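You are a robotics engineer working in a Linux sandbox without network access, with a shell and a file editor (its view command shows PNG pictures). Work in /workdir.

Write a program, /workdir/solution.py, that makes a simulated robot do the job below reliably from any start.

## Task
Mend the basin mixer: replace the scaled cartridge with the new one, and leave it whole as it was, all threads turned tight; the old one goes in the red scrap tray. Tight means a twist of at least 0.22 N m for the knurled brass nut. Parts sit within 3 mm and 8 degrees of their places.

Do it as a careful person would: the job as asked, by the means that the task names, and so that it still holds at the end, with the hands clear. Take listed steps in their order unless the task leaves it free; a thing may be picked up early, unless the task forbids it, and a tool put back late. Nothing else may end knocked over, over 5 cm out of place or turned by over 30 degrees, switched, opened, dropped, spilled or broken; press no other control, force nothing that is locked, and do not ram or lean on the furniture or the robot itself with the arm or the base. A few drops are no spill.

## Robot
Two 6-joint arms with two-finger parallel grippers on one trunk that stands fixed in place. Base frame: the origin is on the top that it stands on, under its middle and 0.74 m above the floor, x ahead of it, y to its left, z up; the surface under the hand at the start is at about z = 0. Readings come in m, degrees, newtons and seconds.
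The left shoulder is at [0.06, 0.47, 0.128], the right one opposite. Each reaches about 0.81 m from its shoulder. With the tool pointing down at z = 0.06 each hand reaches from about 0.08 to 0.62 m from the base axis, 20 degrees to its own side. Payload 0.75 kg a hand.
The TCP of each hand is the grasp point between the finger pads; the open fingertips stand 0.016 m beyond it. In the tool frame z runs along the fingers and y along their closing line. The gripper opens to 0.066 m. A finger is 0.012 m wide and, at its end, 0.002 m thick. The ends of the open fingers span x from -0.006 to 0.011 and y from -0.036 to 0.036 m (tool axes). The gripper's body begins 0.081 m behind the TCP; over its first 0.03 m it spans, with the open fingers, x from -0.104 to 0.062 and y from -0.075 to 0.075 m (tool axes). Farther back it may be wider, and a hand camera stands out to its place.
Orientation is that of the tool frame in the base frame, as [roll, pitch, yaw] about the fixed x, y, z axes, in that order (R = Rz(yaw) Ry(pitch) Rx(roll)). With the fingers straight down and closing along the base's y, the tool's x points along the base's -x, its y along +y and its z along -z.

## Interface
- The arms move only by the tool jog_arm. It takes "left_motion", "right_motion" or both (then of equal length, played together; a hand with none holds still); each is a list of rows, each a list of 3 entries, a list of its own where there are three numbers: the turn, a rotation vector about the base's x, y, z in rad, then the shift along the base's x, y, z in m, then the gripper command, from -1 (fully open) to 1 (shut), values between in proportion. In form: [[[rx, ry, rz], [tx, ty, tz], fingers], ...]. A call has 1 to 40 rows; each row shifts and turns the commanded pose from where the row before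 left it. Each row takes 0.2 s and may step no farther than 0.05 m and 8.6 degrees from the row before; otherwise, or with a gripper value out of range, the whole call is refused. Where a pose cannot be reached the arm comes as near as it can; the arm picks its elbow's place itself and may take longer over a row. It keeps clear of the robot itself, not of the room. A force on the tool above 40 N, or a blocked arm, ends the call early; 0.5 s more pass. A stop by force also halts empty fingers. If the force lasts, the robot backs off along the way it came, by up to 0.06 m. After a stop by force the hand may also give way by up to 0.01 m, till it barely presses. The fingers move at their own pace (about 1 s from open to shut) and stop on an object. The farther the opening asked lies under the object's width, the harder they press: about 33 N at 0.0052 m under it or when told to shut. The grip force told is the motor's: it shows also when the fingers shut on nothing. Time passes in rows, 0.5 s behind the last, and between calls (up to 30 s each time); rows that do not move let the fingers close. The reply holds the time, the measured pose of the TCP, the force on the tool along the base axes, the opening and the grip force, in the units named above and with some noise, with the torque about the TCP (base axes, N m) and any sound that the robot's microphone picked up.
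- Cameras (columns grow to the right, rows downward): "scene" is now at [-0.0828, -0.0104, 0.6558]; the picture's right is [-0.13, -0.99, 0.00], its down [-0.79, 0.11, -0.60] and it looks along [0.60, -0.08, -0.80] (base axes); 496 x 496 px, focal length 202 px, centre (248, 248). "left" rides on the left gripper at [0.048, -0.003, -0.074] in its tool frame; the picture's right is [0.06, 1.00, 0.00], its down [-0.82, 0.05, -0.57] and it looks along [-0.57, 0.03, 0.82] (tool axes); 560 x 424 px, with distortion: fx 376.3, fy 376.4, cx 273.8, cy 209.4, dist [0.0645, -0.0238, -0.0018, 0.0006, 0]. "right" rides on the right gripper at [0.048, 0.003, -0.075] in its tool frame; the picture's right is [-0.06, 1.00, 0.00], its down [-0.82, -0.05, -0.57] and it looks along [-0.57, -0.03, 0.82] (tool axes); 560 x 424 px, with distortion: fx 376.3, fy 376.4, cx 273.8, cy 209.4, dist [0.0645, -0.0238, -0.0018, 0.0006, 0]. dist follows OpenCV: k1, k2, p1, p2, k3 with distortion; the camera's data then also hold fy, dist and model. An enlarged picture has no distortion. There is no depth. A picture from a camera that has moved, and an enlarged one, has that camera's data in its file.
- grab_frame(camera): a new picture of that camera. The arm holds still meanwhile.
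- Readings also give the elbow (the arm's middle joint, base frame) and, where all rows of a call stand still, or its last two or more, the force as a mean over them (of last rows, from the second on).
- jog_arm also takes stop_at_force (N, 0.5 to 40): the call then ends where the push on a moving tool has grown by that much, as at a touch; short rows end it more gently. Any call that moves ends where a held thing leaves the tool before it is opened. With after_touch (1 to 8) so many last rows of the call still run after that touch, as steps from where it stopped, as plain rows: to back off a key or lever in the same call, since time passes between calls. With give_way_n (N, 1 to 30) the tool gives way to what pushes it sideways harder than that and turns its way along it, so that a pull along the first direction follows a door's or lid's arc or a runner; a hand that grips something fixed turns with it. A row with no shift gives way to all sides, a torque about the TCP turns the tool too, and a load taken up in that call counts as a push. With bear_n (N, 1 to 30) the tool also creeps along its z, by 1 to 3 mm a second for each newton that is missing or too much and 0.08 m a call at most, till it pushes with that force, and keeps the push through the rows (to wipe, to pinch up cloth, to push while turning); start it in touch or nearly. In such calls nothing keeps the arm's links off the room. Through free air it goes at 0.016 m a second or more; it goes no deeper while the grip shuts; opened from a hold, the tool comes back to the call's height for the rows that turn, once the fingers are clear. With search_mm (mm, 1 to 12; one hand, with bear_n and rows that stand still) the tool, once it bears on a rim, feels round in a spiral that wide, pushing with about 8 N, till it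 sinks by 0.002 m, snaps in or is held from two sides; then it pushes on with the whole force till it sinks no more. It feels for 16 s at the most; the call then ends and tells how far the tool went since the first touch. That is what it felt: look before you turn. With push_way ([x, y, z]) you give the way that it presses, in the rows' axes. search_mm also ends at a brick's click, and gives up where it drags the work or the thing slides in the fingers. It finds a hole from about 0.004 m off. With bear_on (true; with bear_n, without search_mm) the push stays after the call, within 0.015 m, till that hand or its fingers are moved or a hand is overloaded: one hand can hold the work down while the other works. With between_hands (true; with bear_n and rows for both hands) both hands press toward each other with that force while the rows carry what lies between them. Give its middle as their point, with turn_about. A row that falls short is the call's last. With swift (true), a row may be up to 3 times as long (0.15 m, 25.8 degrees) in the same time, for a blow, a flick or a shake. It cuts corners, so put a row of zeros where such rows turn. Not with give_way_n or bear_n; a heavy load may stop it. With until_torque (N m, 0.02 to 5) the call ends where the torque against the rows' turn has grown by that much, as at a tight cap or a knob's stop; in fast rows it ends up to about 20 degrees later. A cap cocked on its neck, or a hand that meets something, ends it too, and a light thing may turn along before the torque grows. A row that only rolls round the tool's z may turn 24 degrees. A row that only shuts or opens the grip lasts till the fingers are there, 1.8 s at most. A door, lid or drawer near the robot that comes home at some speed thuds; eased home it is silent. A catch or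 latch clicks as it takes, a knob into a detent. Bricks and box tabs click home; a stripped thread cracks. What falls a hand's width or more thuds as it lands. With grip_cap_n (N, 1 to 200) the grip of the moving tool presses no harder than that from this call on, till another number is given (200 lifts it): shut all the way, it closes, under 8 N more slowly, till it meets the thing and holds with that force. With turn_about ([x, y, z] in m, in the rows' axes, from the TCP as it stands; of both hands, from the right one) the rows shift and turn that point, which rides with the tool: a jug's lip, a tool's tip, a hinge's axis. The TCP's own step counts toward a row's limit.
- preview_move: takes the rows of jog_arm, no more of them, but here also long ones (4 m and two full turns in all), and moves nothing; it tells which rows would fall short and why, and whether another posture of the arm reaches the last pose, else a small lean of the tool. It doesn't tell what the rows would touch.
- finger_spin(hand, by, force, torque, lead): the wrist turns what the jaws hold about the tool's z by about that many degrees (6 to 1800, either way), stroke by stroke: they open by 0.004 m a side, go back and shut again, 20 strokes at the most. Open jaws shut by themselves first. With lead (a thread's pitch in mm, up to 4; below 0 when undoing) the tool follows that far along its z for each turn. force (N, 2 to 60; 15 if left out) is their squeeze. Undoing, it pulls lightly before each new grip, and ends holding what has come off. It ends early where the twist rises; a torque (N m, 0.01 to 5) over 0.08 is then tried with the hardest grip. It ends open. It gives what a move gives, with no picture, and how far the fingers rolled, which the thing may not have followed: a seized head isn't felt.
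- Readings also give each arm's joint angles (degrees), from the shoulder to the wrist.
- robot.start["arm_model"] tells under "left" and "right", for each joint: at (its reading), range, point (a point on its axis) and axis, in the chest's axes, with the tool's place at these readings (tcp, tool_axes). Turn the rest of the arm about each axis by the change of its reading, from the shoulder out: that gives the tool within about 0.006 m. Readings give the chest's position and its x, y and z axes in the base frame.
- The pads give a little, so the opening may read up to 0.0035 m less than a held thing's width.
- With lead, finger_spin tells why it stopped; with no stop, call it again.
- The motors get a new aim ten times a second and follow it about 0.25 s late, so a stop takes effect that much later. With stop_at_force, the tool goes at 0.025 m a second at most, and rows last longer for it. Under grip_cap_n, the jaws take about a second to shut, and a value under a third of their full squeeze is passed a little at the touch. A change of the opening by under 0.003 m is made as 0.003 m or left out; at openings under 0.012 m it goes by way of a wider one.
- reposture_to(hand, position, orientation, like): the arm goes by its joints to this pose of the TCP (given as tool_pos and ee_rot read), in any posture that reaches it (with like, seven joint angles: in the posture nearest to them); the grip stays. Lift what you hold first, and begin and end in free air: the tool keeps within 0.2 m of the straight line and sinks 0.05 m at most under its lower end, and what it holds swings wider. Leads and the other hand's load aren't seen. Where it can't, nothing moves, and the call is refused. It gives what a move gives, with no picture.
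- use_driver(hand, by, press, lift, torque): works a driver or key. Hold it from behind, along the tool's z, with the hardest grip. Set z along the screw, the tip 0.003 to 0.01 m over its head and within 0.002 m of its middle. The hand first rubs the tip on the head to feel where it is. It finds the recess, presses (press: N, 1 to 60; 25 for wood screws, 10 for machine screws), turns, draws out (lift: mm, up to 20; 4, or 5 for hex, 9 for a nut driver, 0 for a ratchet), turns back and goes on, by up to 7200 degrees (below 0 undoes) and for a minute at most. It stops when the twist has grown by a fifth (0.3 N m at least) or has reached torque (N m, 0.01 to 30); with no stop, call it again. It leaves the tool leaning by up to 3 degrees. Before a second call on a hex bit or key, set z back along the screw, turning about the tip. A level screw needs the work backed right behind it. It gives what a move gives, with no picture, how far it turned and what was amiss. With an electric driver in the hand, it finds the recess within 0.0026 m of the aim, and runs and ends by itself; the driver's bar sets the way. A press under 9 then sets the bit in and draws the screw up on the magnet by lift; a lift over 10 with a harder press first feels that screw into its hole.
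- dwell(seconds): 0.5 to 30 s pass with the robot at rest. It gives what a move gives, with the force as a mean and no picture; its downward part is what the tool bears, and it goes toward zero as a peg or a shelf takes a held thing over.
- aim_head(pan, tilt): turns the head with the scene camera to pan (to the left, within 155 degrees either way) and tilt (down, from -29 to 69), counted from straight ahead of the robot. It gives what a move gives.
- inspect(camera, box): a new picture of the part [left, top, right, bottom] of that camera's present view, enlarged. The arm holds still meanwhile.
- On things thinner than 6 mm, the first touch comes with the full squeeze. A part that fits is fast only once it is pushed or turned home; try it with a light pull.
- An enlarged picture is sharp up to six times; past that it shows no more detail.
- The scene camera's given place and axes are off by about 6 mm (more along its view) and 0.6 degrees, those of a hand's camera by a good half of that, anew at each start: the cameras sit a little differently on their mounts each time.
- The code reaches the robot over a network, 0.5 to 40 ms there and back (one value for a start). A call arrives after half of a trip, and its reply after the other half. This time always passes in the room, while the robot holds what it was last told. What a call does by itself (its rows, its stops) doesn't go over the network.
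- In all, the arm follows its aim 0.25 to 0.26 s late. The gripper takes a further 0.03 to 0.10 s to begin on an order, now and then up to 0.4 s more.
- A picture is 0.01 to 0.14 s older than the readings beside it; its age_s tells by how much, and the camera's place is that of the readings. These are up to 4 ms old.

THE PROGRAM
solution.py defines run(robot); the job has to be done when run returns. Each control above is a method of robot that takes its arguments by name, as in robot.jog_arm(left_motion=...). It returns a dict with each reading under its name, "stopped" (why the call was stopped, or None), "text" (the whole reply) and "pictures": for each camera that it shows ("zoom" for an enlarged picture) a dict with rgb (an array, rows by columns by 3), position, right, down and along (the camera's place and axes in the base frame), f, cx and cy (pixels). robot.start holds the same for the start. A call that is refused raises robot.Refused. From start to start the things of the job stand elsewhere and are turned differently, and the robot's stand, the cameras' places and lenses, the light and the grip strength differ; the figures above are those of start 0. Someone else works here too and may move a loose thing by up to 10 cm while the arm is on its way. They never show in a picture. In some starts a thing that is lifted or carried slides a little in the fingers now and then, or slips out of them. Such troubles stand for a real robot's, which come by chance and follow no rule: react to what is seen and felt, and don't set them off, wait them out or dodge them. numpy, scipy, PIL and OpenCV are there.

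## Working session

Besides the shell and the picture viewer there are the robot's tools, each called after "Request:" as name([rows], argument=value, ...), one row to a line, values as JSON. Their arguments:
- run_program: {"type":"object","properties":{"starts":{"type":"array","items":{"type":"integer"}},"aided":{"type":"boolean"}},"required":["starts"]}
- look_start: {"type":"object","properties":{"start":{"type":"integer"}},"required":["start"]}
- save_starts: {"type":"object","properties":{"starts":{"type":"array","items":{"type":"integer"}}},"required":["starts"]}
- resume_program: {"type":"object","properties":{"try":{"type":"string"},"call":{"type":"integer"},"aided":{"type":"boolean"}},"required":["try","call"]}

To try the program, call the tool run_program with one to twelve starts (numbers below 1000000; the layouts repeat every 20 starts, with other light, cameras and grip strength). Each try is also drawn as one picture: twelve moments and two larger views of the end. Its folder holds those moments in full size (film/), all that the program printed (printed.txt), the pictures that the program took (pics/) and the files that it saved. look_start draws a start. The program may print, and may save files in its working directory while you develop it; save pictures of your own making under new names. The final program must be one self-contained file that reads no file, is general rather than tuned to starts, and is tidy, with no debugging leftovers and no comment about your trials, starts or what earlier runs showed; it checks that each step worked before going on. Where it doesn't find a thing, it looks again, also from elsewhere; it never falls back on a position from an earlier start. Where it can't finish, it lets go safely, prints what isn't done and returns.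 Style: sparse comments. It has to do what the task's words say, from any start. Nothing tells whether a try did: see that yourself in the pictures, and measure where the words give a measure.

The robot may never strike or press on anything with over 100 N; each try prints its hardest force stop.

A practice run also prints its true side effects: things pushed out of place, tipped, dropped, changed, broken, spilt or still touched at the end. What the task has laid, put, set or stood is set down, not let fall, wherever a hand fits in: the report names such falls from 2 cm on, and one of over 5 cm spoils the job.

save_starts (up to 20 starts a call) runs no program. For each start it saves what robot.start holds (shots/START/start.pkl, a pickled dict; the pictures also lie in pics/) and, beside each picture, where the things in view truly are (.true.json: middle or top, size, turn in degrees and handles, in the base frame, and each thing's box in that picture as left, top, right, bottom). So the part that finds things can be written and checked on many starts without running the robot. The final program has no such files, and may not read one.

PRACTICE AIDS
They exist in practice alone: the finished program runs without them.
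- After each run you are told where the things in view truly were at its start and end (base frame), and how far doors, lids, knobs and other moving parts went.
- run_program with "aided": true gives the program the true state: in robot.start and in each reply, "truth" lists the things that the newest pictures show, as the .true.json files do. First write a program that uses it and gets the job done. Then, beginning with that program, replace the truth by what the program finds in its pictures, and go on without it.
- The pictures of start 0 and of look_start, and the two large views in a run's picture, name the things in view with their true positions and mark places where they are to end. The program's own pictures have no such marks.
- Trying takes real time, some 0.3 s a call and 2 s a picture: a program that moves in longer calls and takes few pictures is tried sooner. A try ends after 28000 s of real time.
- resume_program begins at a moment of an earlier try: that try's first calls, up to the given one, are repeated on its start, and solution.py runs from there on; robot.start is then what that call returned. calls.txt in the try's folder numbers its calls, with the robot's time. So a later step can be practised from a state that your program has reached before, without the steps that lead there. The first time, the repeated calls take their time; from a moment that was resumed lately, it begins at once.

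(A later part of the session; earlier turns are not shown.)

View /tmp/m.png

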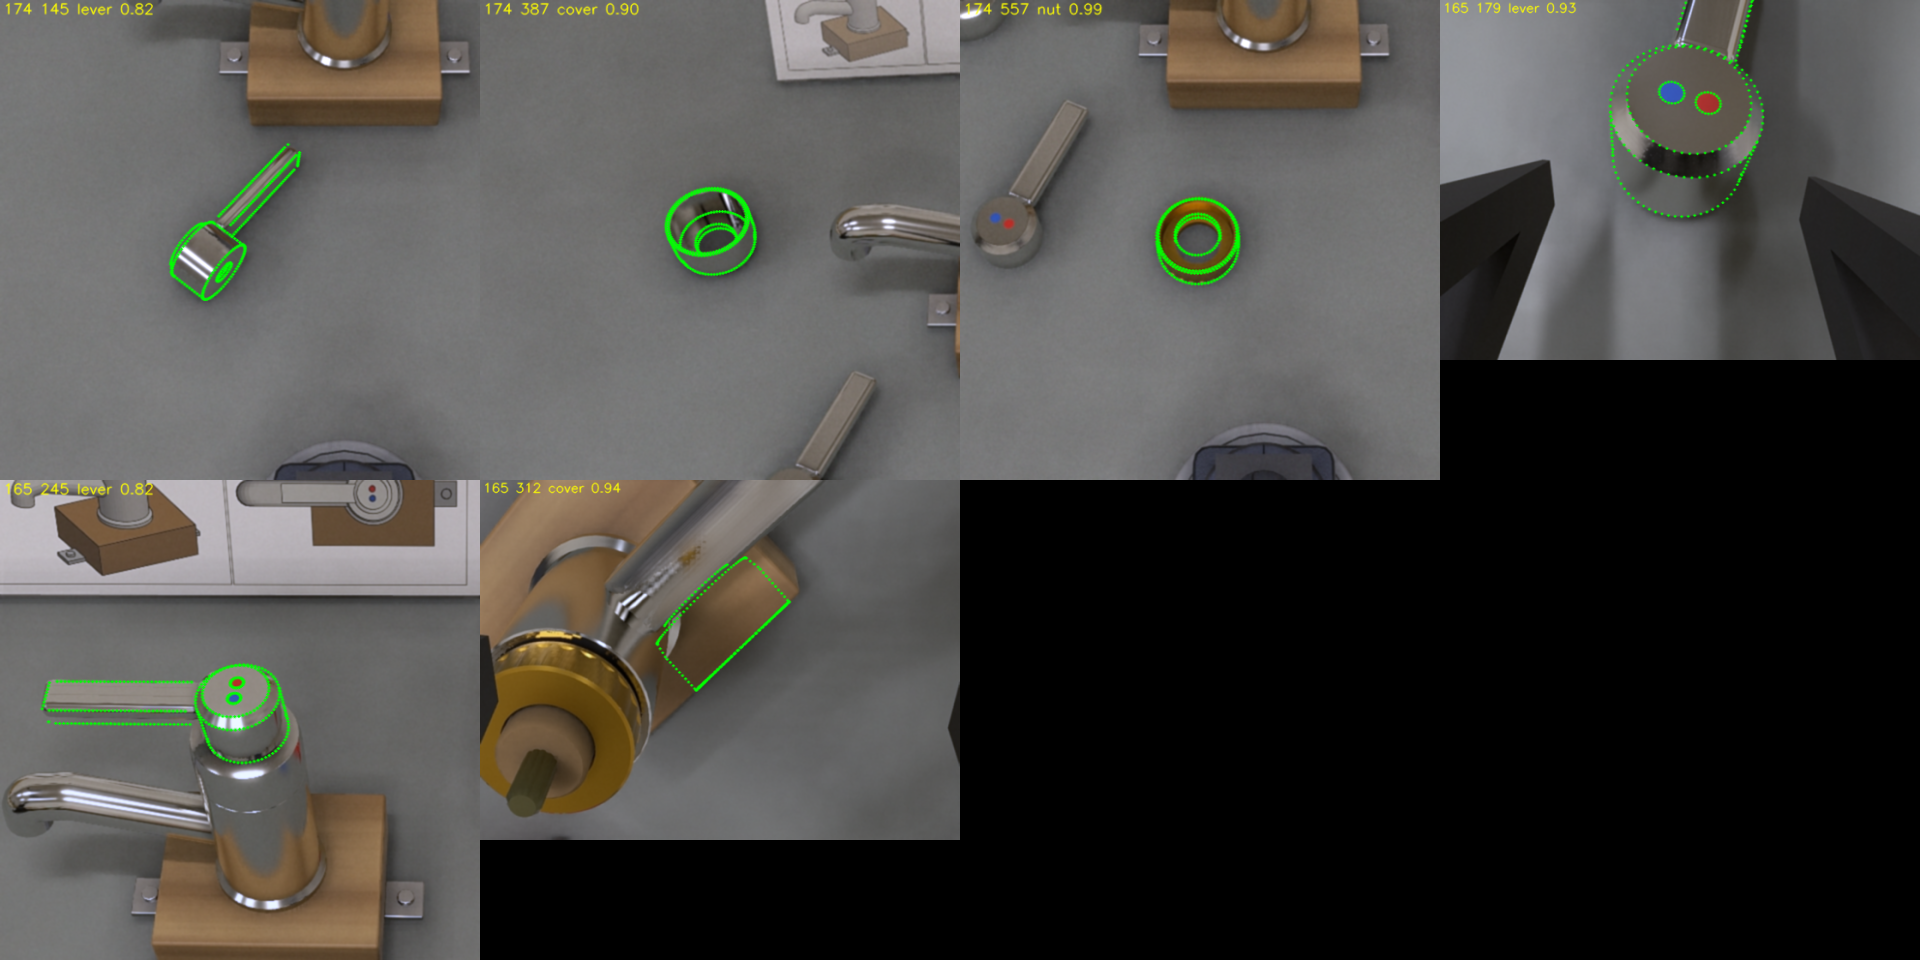

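```bash
cd /workdir && wc -l src/*.py && cat src/a_geometry.py src/b_view.py
```

```text
  130 src/a_geometry.py
  227 src/b_view.py
  195 src/c_parts.py
  235 src/d_arm.py
  200 src/e_scene.py
  423 src/f_hand.py
  241 src/g_job.py
 1651 total
"""Mend the basin mixer: strip it, swap the cartridge, build it up again.

The head camera finds the things. Each arm then calibrates itself against the
fixed mixer with its own camera, which afterwards measures every part, on the
table and in the fingers. Lengths are in metres and angles in radians.
"""
from contextlib import suppress
from functools import partial
from itertools import product

import cv2
import numpy as np
from numpy.linalg import inv, norm
from scipy import ndimage
from scipy.optimize import least_squares
from scipy.spatial import ConvexHull
from scipy.spatial.transform import Rotation

MM = 0.001
DEG = np.pi / 180
X, Y, Z = np.eye(3)


class Failed(Exception):
    """The job cannot go on."""


class Retry(Exception):
    """A step did not work and has to be begun again."""


# ---------------------------------------------------------------- geometry

def rot(vector):
    return cv2.Rodrigues(np.asarray(vector, float))[0]


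def rotvec(matrix):
    return Rotation.from_matrix(matrix[:3, :3]).as_rotvec()


def frame(place=(0, 0, 0), turn=np.eye(3)):
    pose = np.eye(4)
    pose[:3, :3], pose[:3, 3] = turn, place
    return pose


def frames(places, turns):
    poses = np.tile(np.eye(4), (len(turns), 1, 1))
    poses[:, :3, :3], poses[:, :3, 3] = Rotation.from_rotvec(turns).as_matrix(), places
    return poses


def apply(pose, points):
    """The points in the pose's outer frame; a stack of poses gives a stack of point lists."""
    place = pose[:3, 3] if pose.ndim == 2 else pose[:, None, :3, 3]
    return np.asarray(points) @ pose[..., :3, :3].swapaxes(-1, -2) + place


def shifted(pose, by):
    return frame(by) @ pose


def turned(pose, vector, about):
    turn = rot(vector)
    return frame(about - turn @ about, turn) @ pose


def unit(vectors):
    return vectors / (norm(vectors, axis=-1, keepdims=True) + 1e-12)


def flat(vector):
    return np.asarray(vector) * (1, 1, 0)


def wrap(angle):
    return (angle + np.pi) % (2 * np.pi) - np.pi


def heading(vector):
    return np.arctan2(vector[..., 1], vector[..., 0])


def lean_of(pose):
    return np.arccos(np.clip(pose[..., 2, 2], -1, 1))


def swing(a, b):
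    """The shortest turn that takes direction a to b."""
    axis = np.cross(a, b)
    return unit(axis) * np.arctan2(norm(axis), a @ b)


def hand_turn(yaw, tilt=0.0):
    """Fingers down, camera looking toward yaw; tilt swings the tips that way."""
    return rot(Z * yaw) @ rot(Y * (np.pi - tilt))


def segment_gap(points, a, b):
    a, b = np.asarray(a, float), np.asarray(b, float)
    share = np.clip((points - a) @ (b - a) / ((b - a) @ (b - a)), 0, 1)
    return norm(points - a - share[..., None] * (b - a), axis=-1)


def box_gap(points, low, high):
    out = np.maximum(np.asarray(low) - points, points - np.asarray(high))
    return norm(np.maximum(out, 0), axis=-1) + np.minimum(out.max(-1), 0)


def drum_gap(points, radius, height):
    return box_gap(np.stack([norm(points[..., :2], axis=-1), points[..., 2]], -1), (-1, 0), (radius, height))


def evolve(score, size, stages, count=3000):
    """The best of a population of normal samples, bred once for each stage."""
    random = np.random.default_rng(0)
    samples = np.r_[np.zeros((1, size)), random.normal(size=(count, size))]
    for stage in stages:
        samples = samples.clip(-3.5, 3.5)
        elite = samples[np.argsort(-score(samples, stage))[:24]]
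        parents, a, b = elite[random.integers(0, len(elite), (3, 600))]
        samples = np.r_[elite, parents + 0.6 * (a - b) + random.normal(size=a.shape) * 0.3 * elite.std(0)]
    return samples[0]


def solve(residuals, start, scale=1.0):
    return least_squares(residuals, start, loss="soft_l1", f_scale=scale, max_nfev=25, xtol=1e-4, ftol=1e-4).x


# ---------------------------------------------------------------- pictures

BLOCK = np.array([50, 60, 18]) * MM
BLOCK_ROUNDING = 2.5 * MM
DOTS = np.array([[4.5, 0, 27.2], [-4.5, 0, 27.2]]) * MM
DOT_RADIUS = 3 * MM
LEVER_SEAT = 153 * MM
TIP = np.array([3, 0, 16]) * MM


class View:
    """An undistorted picture, in colours relative to the table's grey."""

    def __init__(self, picture, pose, grey=None):
        self.pose, self.f = pose, picture["f"]
        self.centre = np.array([picture["cx"], picture["cy"]]) - 0.5
        rgb = cv2.GaussianBlur(picture["rgb"].astype(np.float32), (0, 0), 0.8)
        self.size = np.array(rgb.shape[1::-1])
        self.grid = np.stack(np.meshgrid(*map(np.arange, self.size)), -1)
        self.grey = self.table_grey(rgb) if grey is None else grey
        self.rgb = rgb / self.grey
        self.light = self.rgb.mean(2)
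        self.clear = np.ones(self.light.shape, bool)

    def table_grey(self, rgb):
        ground, colours = self.on_level(self.grid[::4, ::4], 0).reshape(-1, 3), rgb[::4, ::4].reshape(-1, 3)
        near = box_gap(ground, (0, -0.4, -1), (0.42, 0.4, 1)) < 0
        plain = (colours.min(1) > 0.6 * colours.max(1)) & (colours.mean(1) > 35)
        colours = colours[near & plain] if (near & plain).sum() > 100 else colours
        light = colours.mean(1)
        return np.median(colours[light > 0.6 * np.percentile(light, 75)], 0)

    def project(self, points, pose=None):
        local = apply(inv(self.pose if pose is None else pose), points)
        return self.centre + self.f * local[..., :2] / np.maximum(local[..., 2:], 1e-3)

    def on_level(self, pixels, height):
        ray = (np.asarray(pixels, float) - self.centre) / self.f @ self.pose[:3, :2].T + self.pose[:3, 2]
        return self.pose[:3, 3] + ray * (height - self.pose[2, 3]) / np.minimum(ray[..., 2:], -1e-3)

    def scale_at(self, point):
        return self.f / apply(inv(self.pose), point)[2]

    def shows(self, pixels, margin=3):
        return ((pixels > margin) & (pixels < self.size - 1 - margin)).all(-1)

    def covers(self, pose, points):
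        """The pixels within the convex outline of these points."""
        return hull_mask(self.project(apply(pose, points)), self.size)

    def trace(self, points, tangents):
        """Pixels and normals of a contour."""
        pixels = self.project(points)
        way = unit(self.project(points + tangents * 0.1 * MM) - pixels)
        return pixels, way[:, ::-1] * (1, -1)


def hue(rgb, name):
    r, g, b = np.moveaxis(rgb / (rgb.sum(-1, keepdims=True) + 0.05), -1, 0)
    lit = rgb.sum(-1) > 0.6
    if name == "red":
        return lit & (r - g > 0.1) & (g - b < 0.45 * (r - g))
    if name == "blue":
        return lit & (b - r > 0.11)
    if name == "warm":
        return lit & (r - b > 0.09) & (g - b > 0.4 * (r - g))
    return (abs(r - b) < 0.065) & (abs(r - g) < 0.05) & (rgb.sum(-1) > 1.25)


def blobs(mask, least):
    """Pixel lists of the connected regions, the largest first."""
    count, labels, stats, _ = cv2.connectedComponentsWithStats(mask.astype(np.uint8))
    order = sorted(range(1, count), key=lambda i: -stats[i, 4])
    return [np.argwhere(labels == i)[:, ::-1] for i in order if stats[i, 4] >= least]


def hull_mask(pixels, size):
    mask = np.zeros(size[::-1], np.uint8)
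    cv2.fillConvexPoly(mask, cv2.convexHull(np.clip(np.round(pixels), -9999, 9999).astype(np.int32)), 1)
    return mask > 0


def grown(mask, pixels):
    return ndimage.binary_dilation(mask, iterations=pixels)


def sample(image, pixels):
    pixels = pixels.astype(np.float32)
    return cv2.remap(np.asarray(image, np.float32), pixels[..., 0], pixels[..., 1], cv2.INTER_LINEAR)


def step_edges(view, pixels, normals, reach, sides):
    """Where the inside colour gives way to the outside one along each normal."""
    steps = np.arange(-reach - 5, reach + 6.0)
    lines = pixels[:, None] + normals[:, None] * steps[:, None]
    inner, outer, level = sides(sample(view.rgb, lines))
    inner &= view.shows(lines, 0)
    offsets = np.full(len(pixels), np.nan)
    for i, row in enumerate(level):
        places = [k for k in range(5, len(steps) - 5) if inner[i, k - 5:k - 2].all() and outer[i, k + 3:k + 6].all()]
        if places:
            nearest = min(places, key=lambda k: abs(steps[k]))
            k = max((k for k in places if abs(k - nearest) < 6), key=lambda k: row[k - 1] - row[k + 1])
            high, low = row[k - 4:k - 2].mean(), row[k + 3:k + 5].mean()
            offsets[i] = steps[k] - 2.5 + np.clip((row[k - 2:k + 3] - low) / (high - low + 1e-6), -0.1, 1.1).sum()
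    return pixels + normals * offsets[:, None], np.isfinite(offsets)


def wood_sides(rgb):
    return hue(rgb, "warm"), hue(rgb, "grey"), rgb[..., 0] - rgb[..., 2]


def finger_sides(rgb):
    light = rgb.mean(-1)
    return light < 0.52, light > 0.62, -light


def find_dots(view, near, reach):
    """Pixels of the lever's red and blue dot, or None."""
    scale, middle = view.scale_at(near), view.project(near)
    area = np.pi * (DOT_RADIUS * scale) ** 2 * abs(unit(near - view.pose[:3, 3])[2])
    spots = [[b for b in blobs(hue(view.rgb, name), area / 3) if norm(b.mean(0) - middle) < reach * scale]
             for name in ("red", "blue")]

    def misfit(pair):
        red, blue = (view.on_level(blob, near[2]) for blob in pair)
        size = norm(red.mean(0) - blue.mean(0)) / norm(DOTS[0] - DOTS[1]) + 1e-6
        radii = np.sqrt([2 * dot.var(0).sum() for dot in (red, blue)]) / size
        return abs(np.log(len(red) / len(blue))) + abs(np.log(size)) + 2 * abs(np.log(radii / DOT_RADIUS)).sum()

    pair = min(product(*spots), key=misfit, default=None)
    if pair is None or misfit(pair) > 1.6:
        return None
    found = []
    for blob, level in zip(pair, (view.rgb @ (1, -1, 0), view.rgb @ (-1, 0, 1))):
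        core = hull_mask(blob, view.size)
        patch = grown(core, 2)
        low = np.median(level[grown(patch, 1) & ~patch])
        weight = np.clip(2 * (level - low) / (np.median(level[core]) - low) - 0.5, 0, 1) * patch
        found.append(ndimage.center_of_mass(weight)[::-1])
    return np.array(found)


def tap_gap(points, top=0.18):
    """Distance from the mixer's column and spout, in the mixer's frame."""
    column = np.maximum(norm(points[..., :2], axis=-1) - 0.028, points[..., 2] - top)
    return np.minimum(column, segment_gap(points, (0, 0, 0.082), (0, 0.105, 0.092)) - 0.018)


def block_outline(eye):
    """Points and tangents of the wooden block's outline where the tap does not hide it."""
    points, tangents = [], []
    centre = Z * BLOCK[2]
    for (i, j, k), si, sj in product(((0, 1, 2), (0, 2, 1), (1, 2, 0)), (-1, 1), (-1, 1)):
        if (si * (eye - centre)[i] > BLOCK[i]) != (sj * (eye - centre)[j] > BLOCK[j]):
            for share in np.linspace(-0.9, 0.9, int(BLOCK[k] * 450)):
                offset = np.zeros(3)
                offset[[i, j, k]] = si, sj, share
                offset *= BLOCK - BLOCK_ROUNDING
                out = unit(np.cross(np.eye(3)[k], centre + offset - eye))
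                side = np.sign(out @ offset)
                points.append(centre + offset + out * side * BLOCK_ROUNDING)
                tangents.append(np.eye(3)[k] * side)
    points, tangents = np.array(points), np.array(tangents)
    sight = points[:, None] + unit(eye - points)[:, None] * np.arange(0, 0.3, 0.004)[:, None]
    handle = segment_gap(sight, (0, 0, 0.172), (0, 0.088, 0.172)) - 0.011
    seen = np.minimum(tap_gap(sight), handle).min(1) > 2 * MM
    return points[seen], tangents[seen]


def align_view(view, outline, sides, reaches, spread, marks=None):
    """Correct the view's pose so that a known outline (and marks) fit the picture."""
    first, x = view.pose, np.zeros(6)

    def pose(x):
        return first @ frame(x[:3] * spread[0], rot(x[3:] * spread[1]))

    def fixed(x):
        return x if marks is None else np.r_[x, np.repeat(view.project(marks[0], pose(x)) - marks[1], 6) * 3]

    if marks is not None:
        x = solve(fixed, x, 1e3)
        view.pose = pose(x)
    for reach in reaches:
        points, tangents = outline(view.pose[:3, 3])
        pixels, normals = view.trace(points, tangents)
        edges, found = step_edges(view, pixels, normals, reach, sides)
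        if found.sum() < 20:
            return False
        points, edges, normals = points[found], edges[found], normals[found]

        def misses(x):
            return ((view.project(points, pose(x)) - edges) * normals).sum(1)

        x = solve(lambda x: np.r_[misses(x) * 3, fixed(x)], x, max(1, reach / 5))
        view.pose = pose(x)
    good = normals[abs(misses(x)) < 0.8]
    return len(good) > 0.7 * len(normals) and np.linalg.eigvalsh(good.T @ good)[0] > 4


def sight_mixer(view):
    """Correct a view given in the mixer's frame by the block and the lever's dots."""
    marks = DOTS + Z * LEVER_SEAT
    dots = find_dots(view, marks.mean(0), 0.06)
    return dots is not None and align_view(view, block_outline, wood_sides, (40, 25, 12, 5, 3),
                                           (20 * MM, 5 * DEG), (marks, dots))


def mask_fingers(view, tool, width):
    corners = np.array([[6, -0.7, 1], [6, 2.5, 1], [-6, -0.7, 1], [-6, 2.5, 1],
                        [19, -0.7, -50], [19, 18, -50], [-16, -0.7, -50], [-16, 18, -50]]) * MM
    for side in (-1, 1):
        view.clear &= ~view.covers(tool, (corners + TIP + Y * width / 2) * (1, side, 1))


def sight_fingers(view, width):
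    """Correct a view given in the tool's frame by the outline of the open fingertips."""
    corners = np.array([[8.5, 5.7, -14], [5, 1.4, 0], [5, 0, 0], [-5, 0, 0], [-7.5, 0, -14]]) * MM
    points, tangents = [], []
    for side, (k, count) in product((-1, 1), ((0, 10), (2, 8), (3, 10))):
        a, b = (corners[k:k + 2] + TIP + Y * width / 2) * (1, side, 1)
        points += list(a + (b - a) * np.linspace(0.12, 0.88, count)[:, None])
        tangents += [unit(a - b) * side] * count
    outline = np.array(points), np.array(tangents)
    return align_view(view, lambda eye: outline, finger_sides, (50, 40, 20, 8, 3), (5 * MM, 0.3 * DEG))
```

```bash
cd /workdir && cat src/c_parts.py
```

```text
# ---------------------------------------------------------------- parts

PAD = np.array([2.5, 0, 12]) * MM
SPINS = np.arange(0, 360, 15) * DEG
PITCHES = np.arange(-180, 180, 5) * DEG
CELL = 0.2 * MM


class Part:
    """A turned part; its frame lies in the middle of its underside, z along its axis.

    It is gripped at pinch from above and at waist otherwise. In the mixer it sits at the height
    seat, and it begins to engage catch above that.
    """

    round = True

    def __init__(self, name, colour, profile, pinch, waist, seat, catch):
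        self.name, self.colour = name, colour
        self.profile = np.array(profile) * MM
        self.pinch, self.seat, self.catch = pinch * MM, seat * MM, catch * MM
        self.radius, self.height = self.profile.max(0)
        self.centre = Z * waist * MM
        self.hull = np.concatenate([ring(Z * z, r, 12)[0] for r, z in self.profile[1:-1]])
        self.hull = self.hull[ConvexHull(self.hull).vertices]
        corners = np.round(self.profile / CELL + (0, 150)).astype(np.int32)
        section = cv2.fillPoly(np.zeros((650, 300), np.uint8), [corners], 1)
        self.distances = ndimage.distance_transform_edt(1 - section, CELL) - 3 * MM * section
        self.grasps = np.array([[frame(Z * self.pinch if abs(pitch) < 12 * DEG else self.centre, hand_turn(spin, pitch))
                                 for pitch in PITCHES] for spin in SPINS]) @ frame(-PAD)
        self.spun = wrap(SPINS - SPINS[:, None])
        self.spin_costs = 0.3 * abs(self.spun)
        self.pose = None

    @property
    def middle(self):
        return apply(self.pose, self.centre)

    def gap(self, points):
        cells = np.stack([points[..., 2] / CELL + 150, norm(points[..., :2], axis=-1) / CELL], -1).round()
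        inside = np.clip(cells, 0, (649, 299)).astype(int)
        return self.distances[inside[..., 0], inside[..., 1]] + norm(cells - inside, axis=-1) * CELL

    def span(self, grasp):
        """Where the grasp's closing line enters and leaves the part."""
        steps = np.arange(-0.04, 0.04, CELL)
        solid = steps[self.gap(apply(grasp, PAD + Y * steps[:, None])) < 0]
        return solid[[0, -1]] if len(solid) else steps[[0, -1]]

    def attitudes(self):
        """The turns in which it can rest."""
        leans = [0, 90] + [180] * int(self.height < 2 * self.radius) + [270] * (not self.round)
        return [rot(Z * yaw * DEG) @ rot(Y * lean * DEG) for lean in leans
                for yaw in range(0, 360, 360 if self.round and lean != 90 else 45)]

    def resting(self, turn, ground):
        return frame(ground - flat(turn @ self.centre) - Z * (self.hull @ turn[2]).min(), turn)

    def righted(self, pose, ground):
        """The poses from which it comes to stand upright, having lain in this pose."""
        return [frame(ground)]

    def edges(self, eye):
        """Pairs of points and tangents along sharp rims, painted bands and the outline."""
        pieces = []
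        ways = unit(np.roll(self.profile, -1, 0) - self.profile)
        for (r, z), before, after in zip(self.profile, np.roll(ways, 1, 0), ways):
            if r > 0:
                points, tangents = ring(Z * z, r)
                facing = [((flat(points) / r * dz - Z * dr) * (eye - points)).sum(1) for dr, dz in (before, after)]
                shown = (facing[0] * facing[1] < 0) | (not np.cos(35 * DEG) < before @ after < 0.9999)
                pieces.append((points[shown], tangents[shown]))
        for (r0, z0), (r1, z1) in zip(self.profile, self.profile[1:]):
            cosine = (r0 + (r1 - r0) * (eye[2] - z0) / (z1 - z0 + 1e-9)) / (norm(eye[:2]) + 1e-9)
            if z1 - z0 > 3 * MM and abs(cosine) < 1:
                for side in (-1, 1):
                    out = rot(Z * (heading(eye) + side * np.arccos(cosine))) @ X
                    pieces.append(line(out * r0 + Z * z0, out * r1 + Z * z1))
        return pieces

    def contour(self, eye):
        points, tangents = map(np.concatenate, zip(*self.edges(eye)))
        sight = points[:, None] + unit(eye - points)[:, None] * np.arange(1.5, 60, 1.5)[:, None] * MM
        aside = unit(np.cross(tangents, eye - points))[:, None] * 0.4 * MM
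        seen = (self.gap(sight + aside) > 0).all(1) | (self.gap(sight - aside) > 0).all(1)
        return points[seen], tangents[seen]


class Lever(Part):
    """The hub with its handle along y."""

    LOW, HIGH = np.array([[-8.5, 0, 14], [8.5, 88, 23]]) * MM
    round = False

    def __init__(self, *arguments):
        super().__init__(*arguments)
        handle = np.array(list(product(*zip(self.LOW, self.HIGH))))
        self.hull = np.r_[self.hull, handle, handle * (1, 0.6, 1)]
        self.centre = np.array([0, 20, 15]) * MM
        skews = abs(np.cos(SPINS))
        by_handle = [[frame(np.array([0, 34, 18.5]) * MM, rot(X * side * 90 * DEG) @ rot(Y * pitch)) @ frame(-PAD)
                      for pitch in PITCHES] for side in (-1, 1)]
        self.grasps = np.r_[self.grasps[skews < 0.55], by_handle]
        self.spun = np.zeros((len(self.grasps),) * 2)
        self.spin_costs = np.where(np.eye(len(self.grasps)), np.r_[30 * skews[skews < 0.55], 0, 0], np.inf)

    def gap(self, points):
        return np.minimum(super().gap(points), box_gap(points, self.LOW, self.HIGH))

    def righted(self, pose, ground):
        lean = rot(-Y * 35 * DEG * np.sign(pose[2, 0]) * (abs(pose[2, 0]) > 0.8))
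        return [self.resting(rot(Z * yaw) @ lean, ground) for yaw in SPINS[::4]]

    def edges(self, eye):
        pieces = super().edges(eye) + [ring(dot, DOT_RADIUS, 24) for dot in DOTS]
        (left, _, under), (right, end, over) = self.LOW, self.HIGH
        for z in (under, over):
            pieces += [line((x, self.radius, z), (x, end, z)) for x in (left, right)]
            pieces.append(line((left, end, z), (right, end, z)))
        return pieces


def ring(centre, radius, count=None):
    angles = np.linspace(0, 2 * np.pi, count or int(radius * 3000) + 8, endpoint=False)
    out = np.c_[np.cos(angles), np.sin(angles), 0 * angles]
    return centre + out * radius, np.cross(Z, out)


def line(a, b):
    a, b = np.asarray(a), np.asarray(b)
    shares = np.linspace(0.05, 0.95, int(norm(b - a) * 500) + 1)[:, None]
    return a + shares * (b - a), np.tile(unit(b - a), (len(shares), 1))


def make_parts():
    cartridge = [(0, 0), (15.9, 0), (17.5, 2), (17.5, 4), (17.5, 9), (17.5, 36.2), (12.5, 36.2), (12.5, 48.5),
                 (11.3, 50), (4.4, 50), (4.4, 68), (3.3, 70), (0, 70)]
    lever = [(0, 19), (4.9, 19), (4.9, 1.4), (6.4, 0), (18.9, 0), (18.9, 23), (14.9, 27), (0, 27)]
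    cover = [(25, 0), (26.6, 0), (26.6, 18.5), (25.3, 24.9), (18.7, 27.7), (13.4, 27.7), (13.4, 22.7), (23.7, 22.7)]
    nut = [(21, 0), (23.8, 0), (23.8, 15.9), (22.9, 17), (13.1, 17), (13.1, 12), (21, 12)]
    return (Lever("lever", None, lever, 8.5, 12, 153, 19),
            Part("cover", None, cover, 8.5, 9.5, 124, 19),
            Part("nut", "warm", nut, 7.5, 8.5, 126, 14),
            Part("old cartridge", "warm", cartridge, 43, 22, 102, 32),
            Part("new cartridge", "blue", cartridge, 43, 22, 102, 32))


def edge_field(view):
    """Each pixel's edge direction, as a doubled angle, with a flattened strength."""
    image = np.sqrt(cv2.GaussianBlur(view.rgb, (0, 0), 0.8) + 0.05)
    dx, dy = (cv2.Sobel(image, cv2.CV_32F, *way, scale=1 / 8 / 0.008) for way in ((1, 0), (0, 1)))
    power = (dx * dx + dy * dy).sum(2)
    field = np.dstack([(dx * dx - dy * dy).sum(2), 2 * (dx * dy).sum(2)])
    return field / (power[..., None] + 1) ** 0.85


def edge_match(view, field, poses, points, tangents):
    """How well an edge runs through each contour point, for each pose."""
    local = inv(view.pose) @ poses
    places, ways = apply(local, points), tangents @ local[:, :3, :3].swapaxes(1, 2)
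    plane = places[..., :2] / np.maximum(places[..., 2:], 1e-3)
    u, v = np.moveaxis(unit(ways[..., :2] - plane * ways[..., 2:]), -1, 0)
    found = sample(field, view.centre + view.f * plane)
    return found[..., 0] * (v * v - u * u) - found[..., 1] * 2 * u * v


def track(view, part, pose, shifts, turns, gap, pivot=None):
    """Fit the part's contour to the picture, given the shifts and turns that the pose may be off by.

    Whatever has a negative gap may hide it. Gives the pose and the share of the contour that has
    an edge under it.
    """
    freedoms = np.array([(*shift, 0, 0, 0) for shift in shifts] + [(0, 0, 0, *turn) for turn in turns])
    pivot = apply(pose, part.centre) if pivot is None else pivot
    scale, sharp = view.scale_at(pivot), edge_field(view) * view.clear[..., None]

    def poses_of(samples):
        moves = samples @ freedoms
        return frames(pivot + moves[:, :3], moves[:, 3:]) @ shifted(pose, -pivot)

    def outline(at):
        points, tangents = part.contour(apply(inv(at), view.pose[:3, 3]))
        places = apply(at, points)[:, None]
        sight = places + unit(view.pose[:3, 3] - places) * np.linspace(0, 0.5, 24)[:, None] ** 2
        seen = (sample(view.clear, view.project(places))[:, 0] > 0.5) & (gap(sight, part).min(1) > -2 * MM)
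        return (points[seen], tangents[seen]) if seen.mean() > 0.3 else (points, tangents)

    def score(samples, blur):
        field, poses = cv2.GaussianBlur(sharp, (0, 0), np.clip(blur * scale, 0.3, 12)), poses_of(samples)
        return edge_match(view, field, poses, *outline(poses[0])).mean(1) - 0.002 * (samples ** 2).sum(1)

    best = poses_of(evolve(score, len(freedoms), np.geomspace(1.2 * MM, 0.1 * MM, 14))[None])
    return best[0], (edge_match(view, sharp, best, *outline(best[0])) > 0.3).mean()
```

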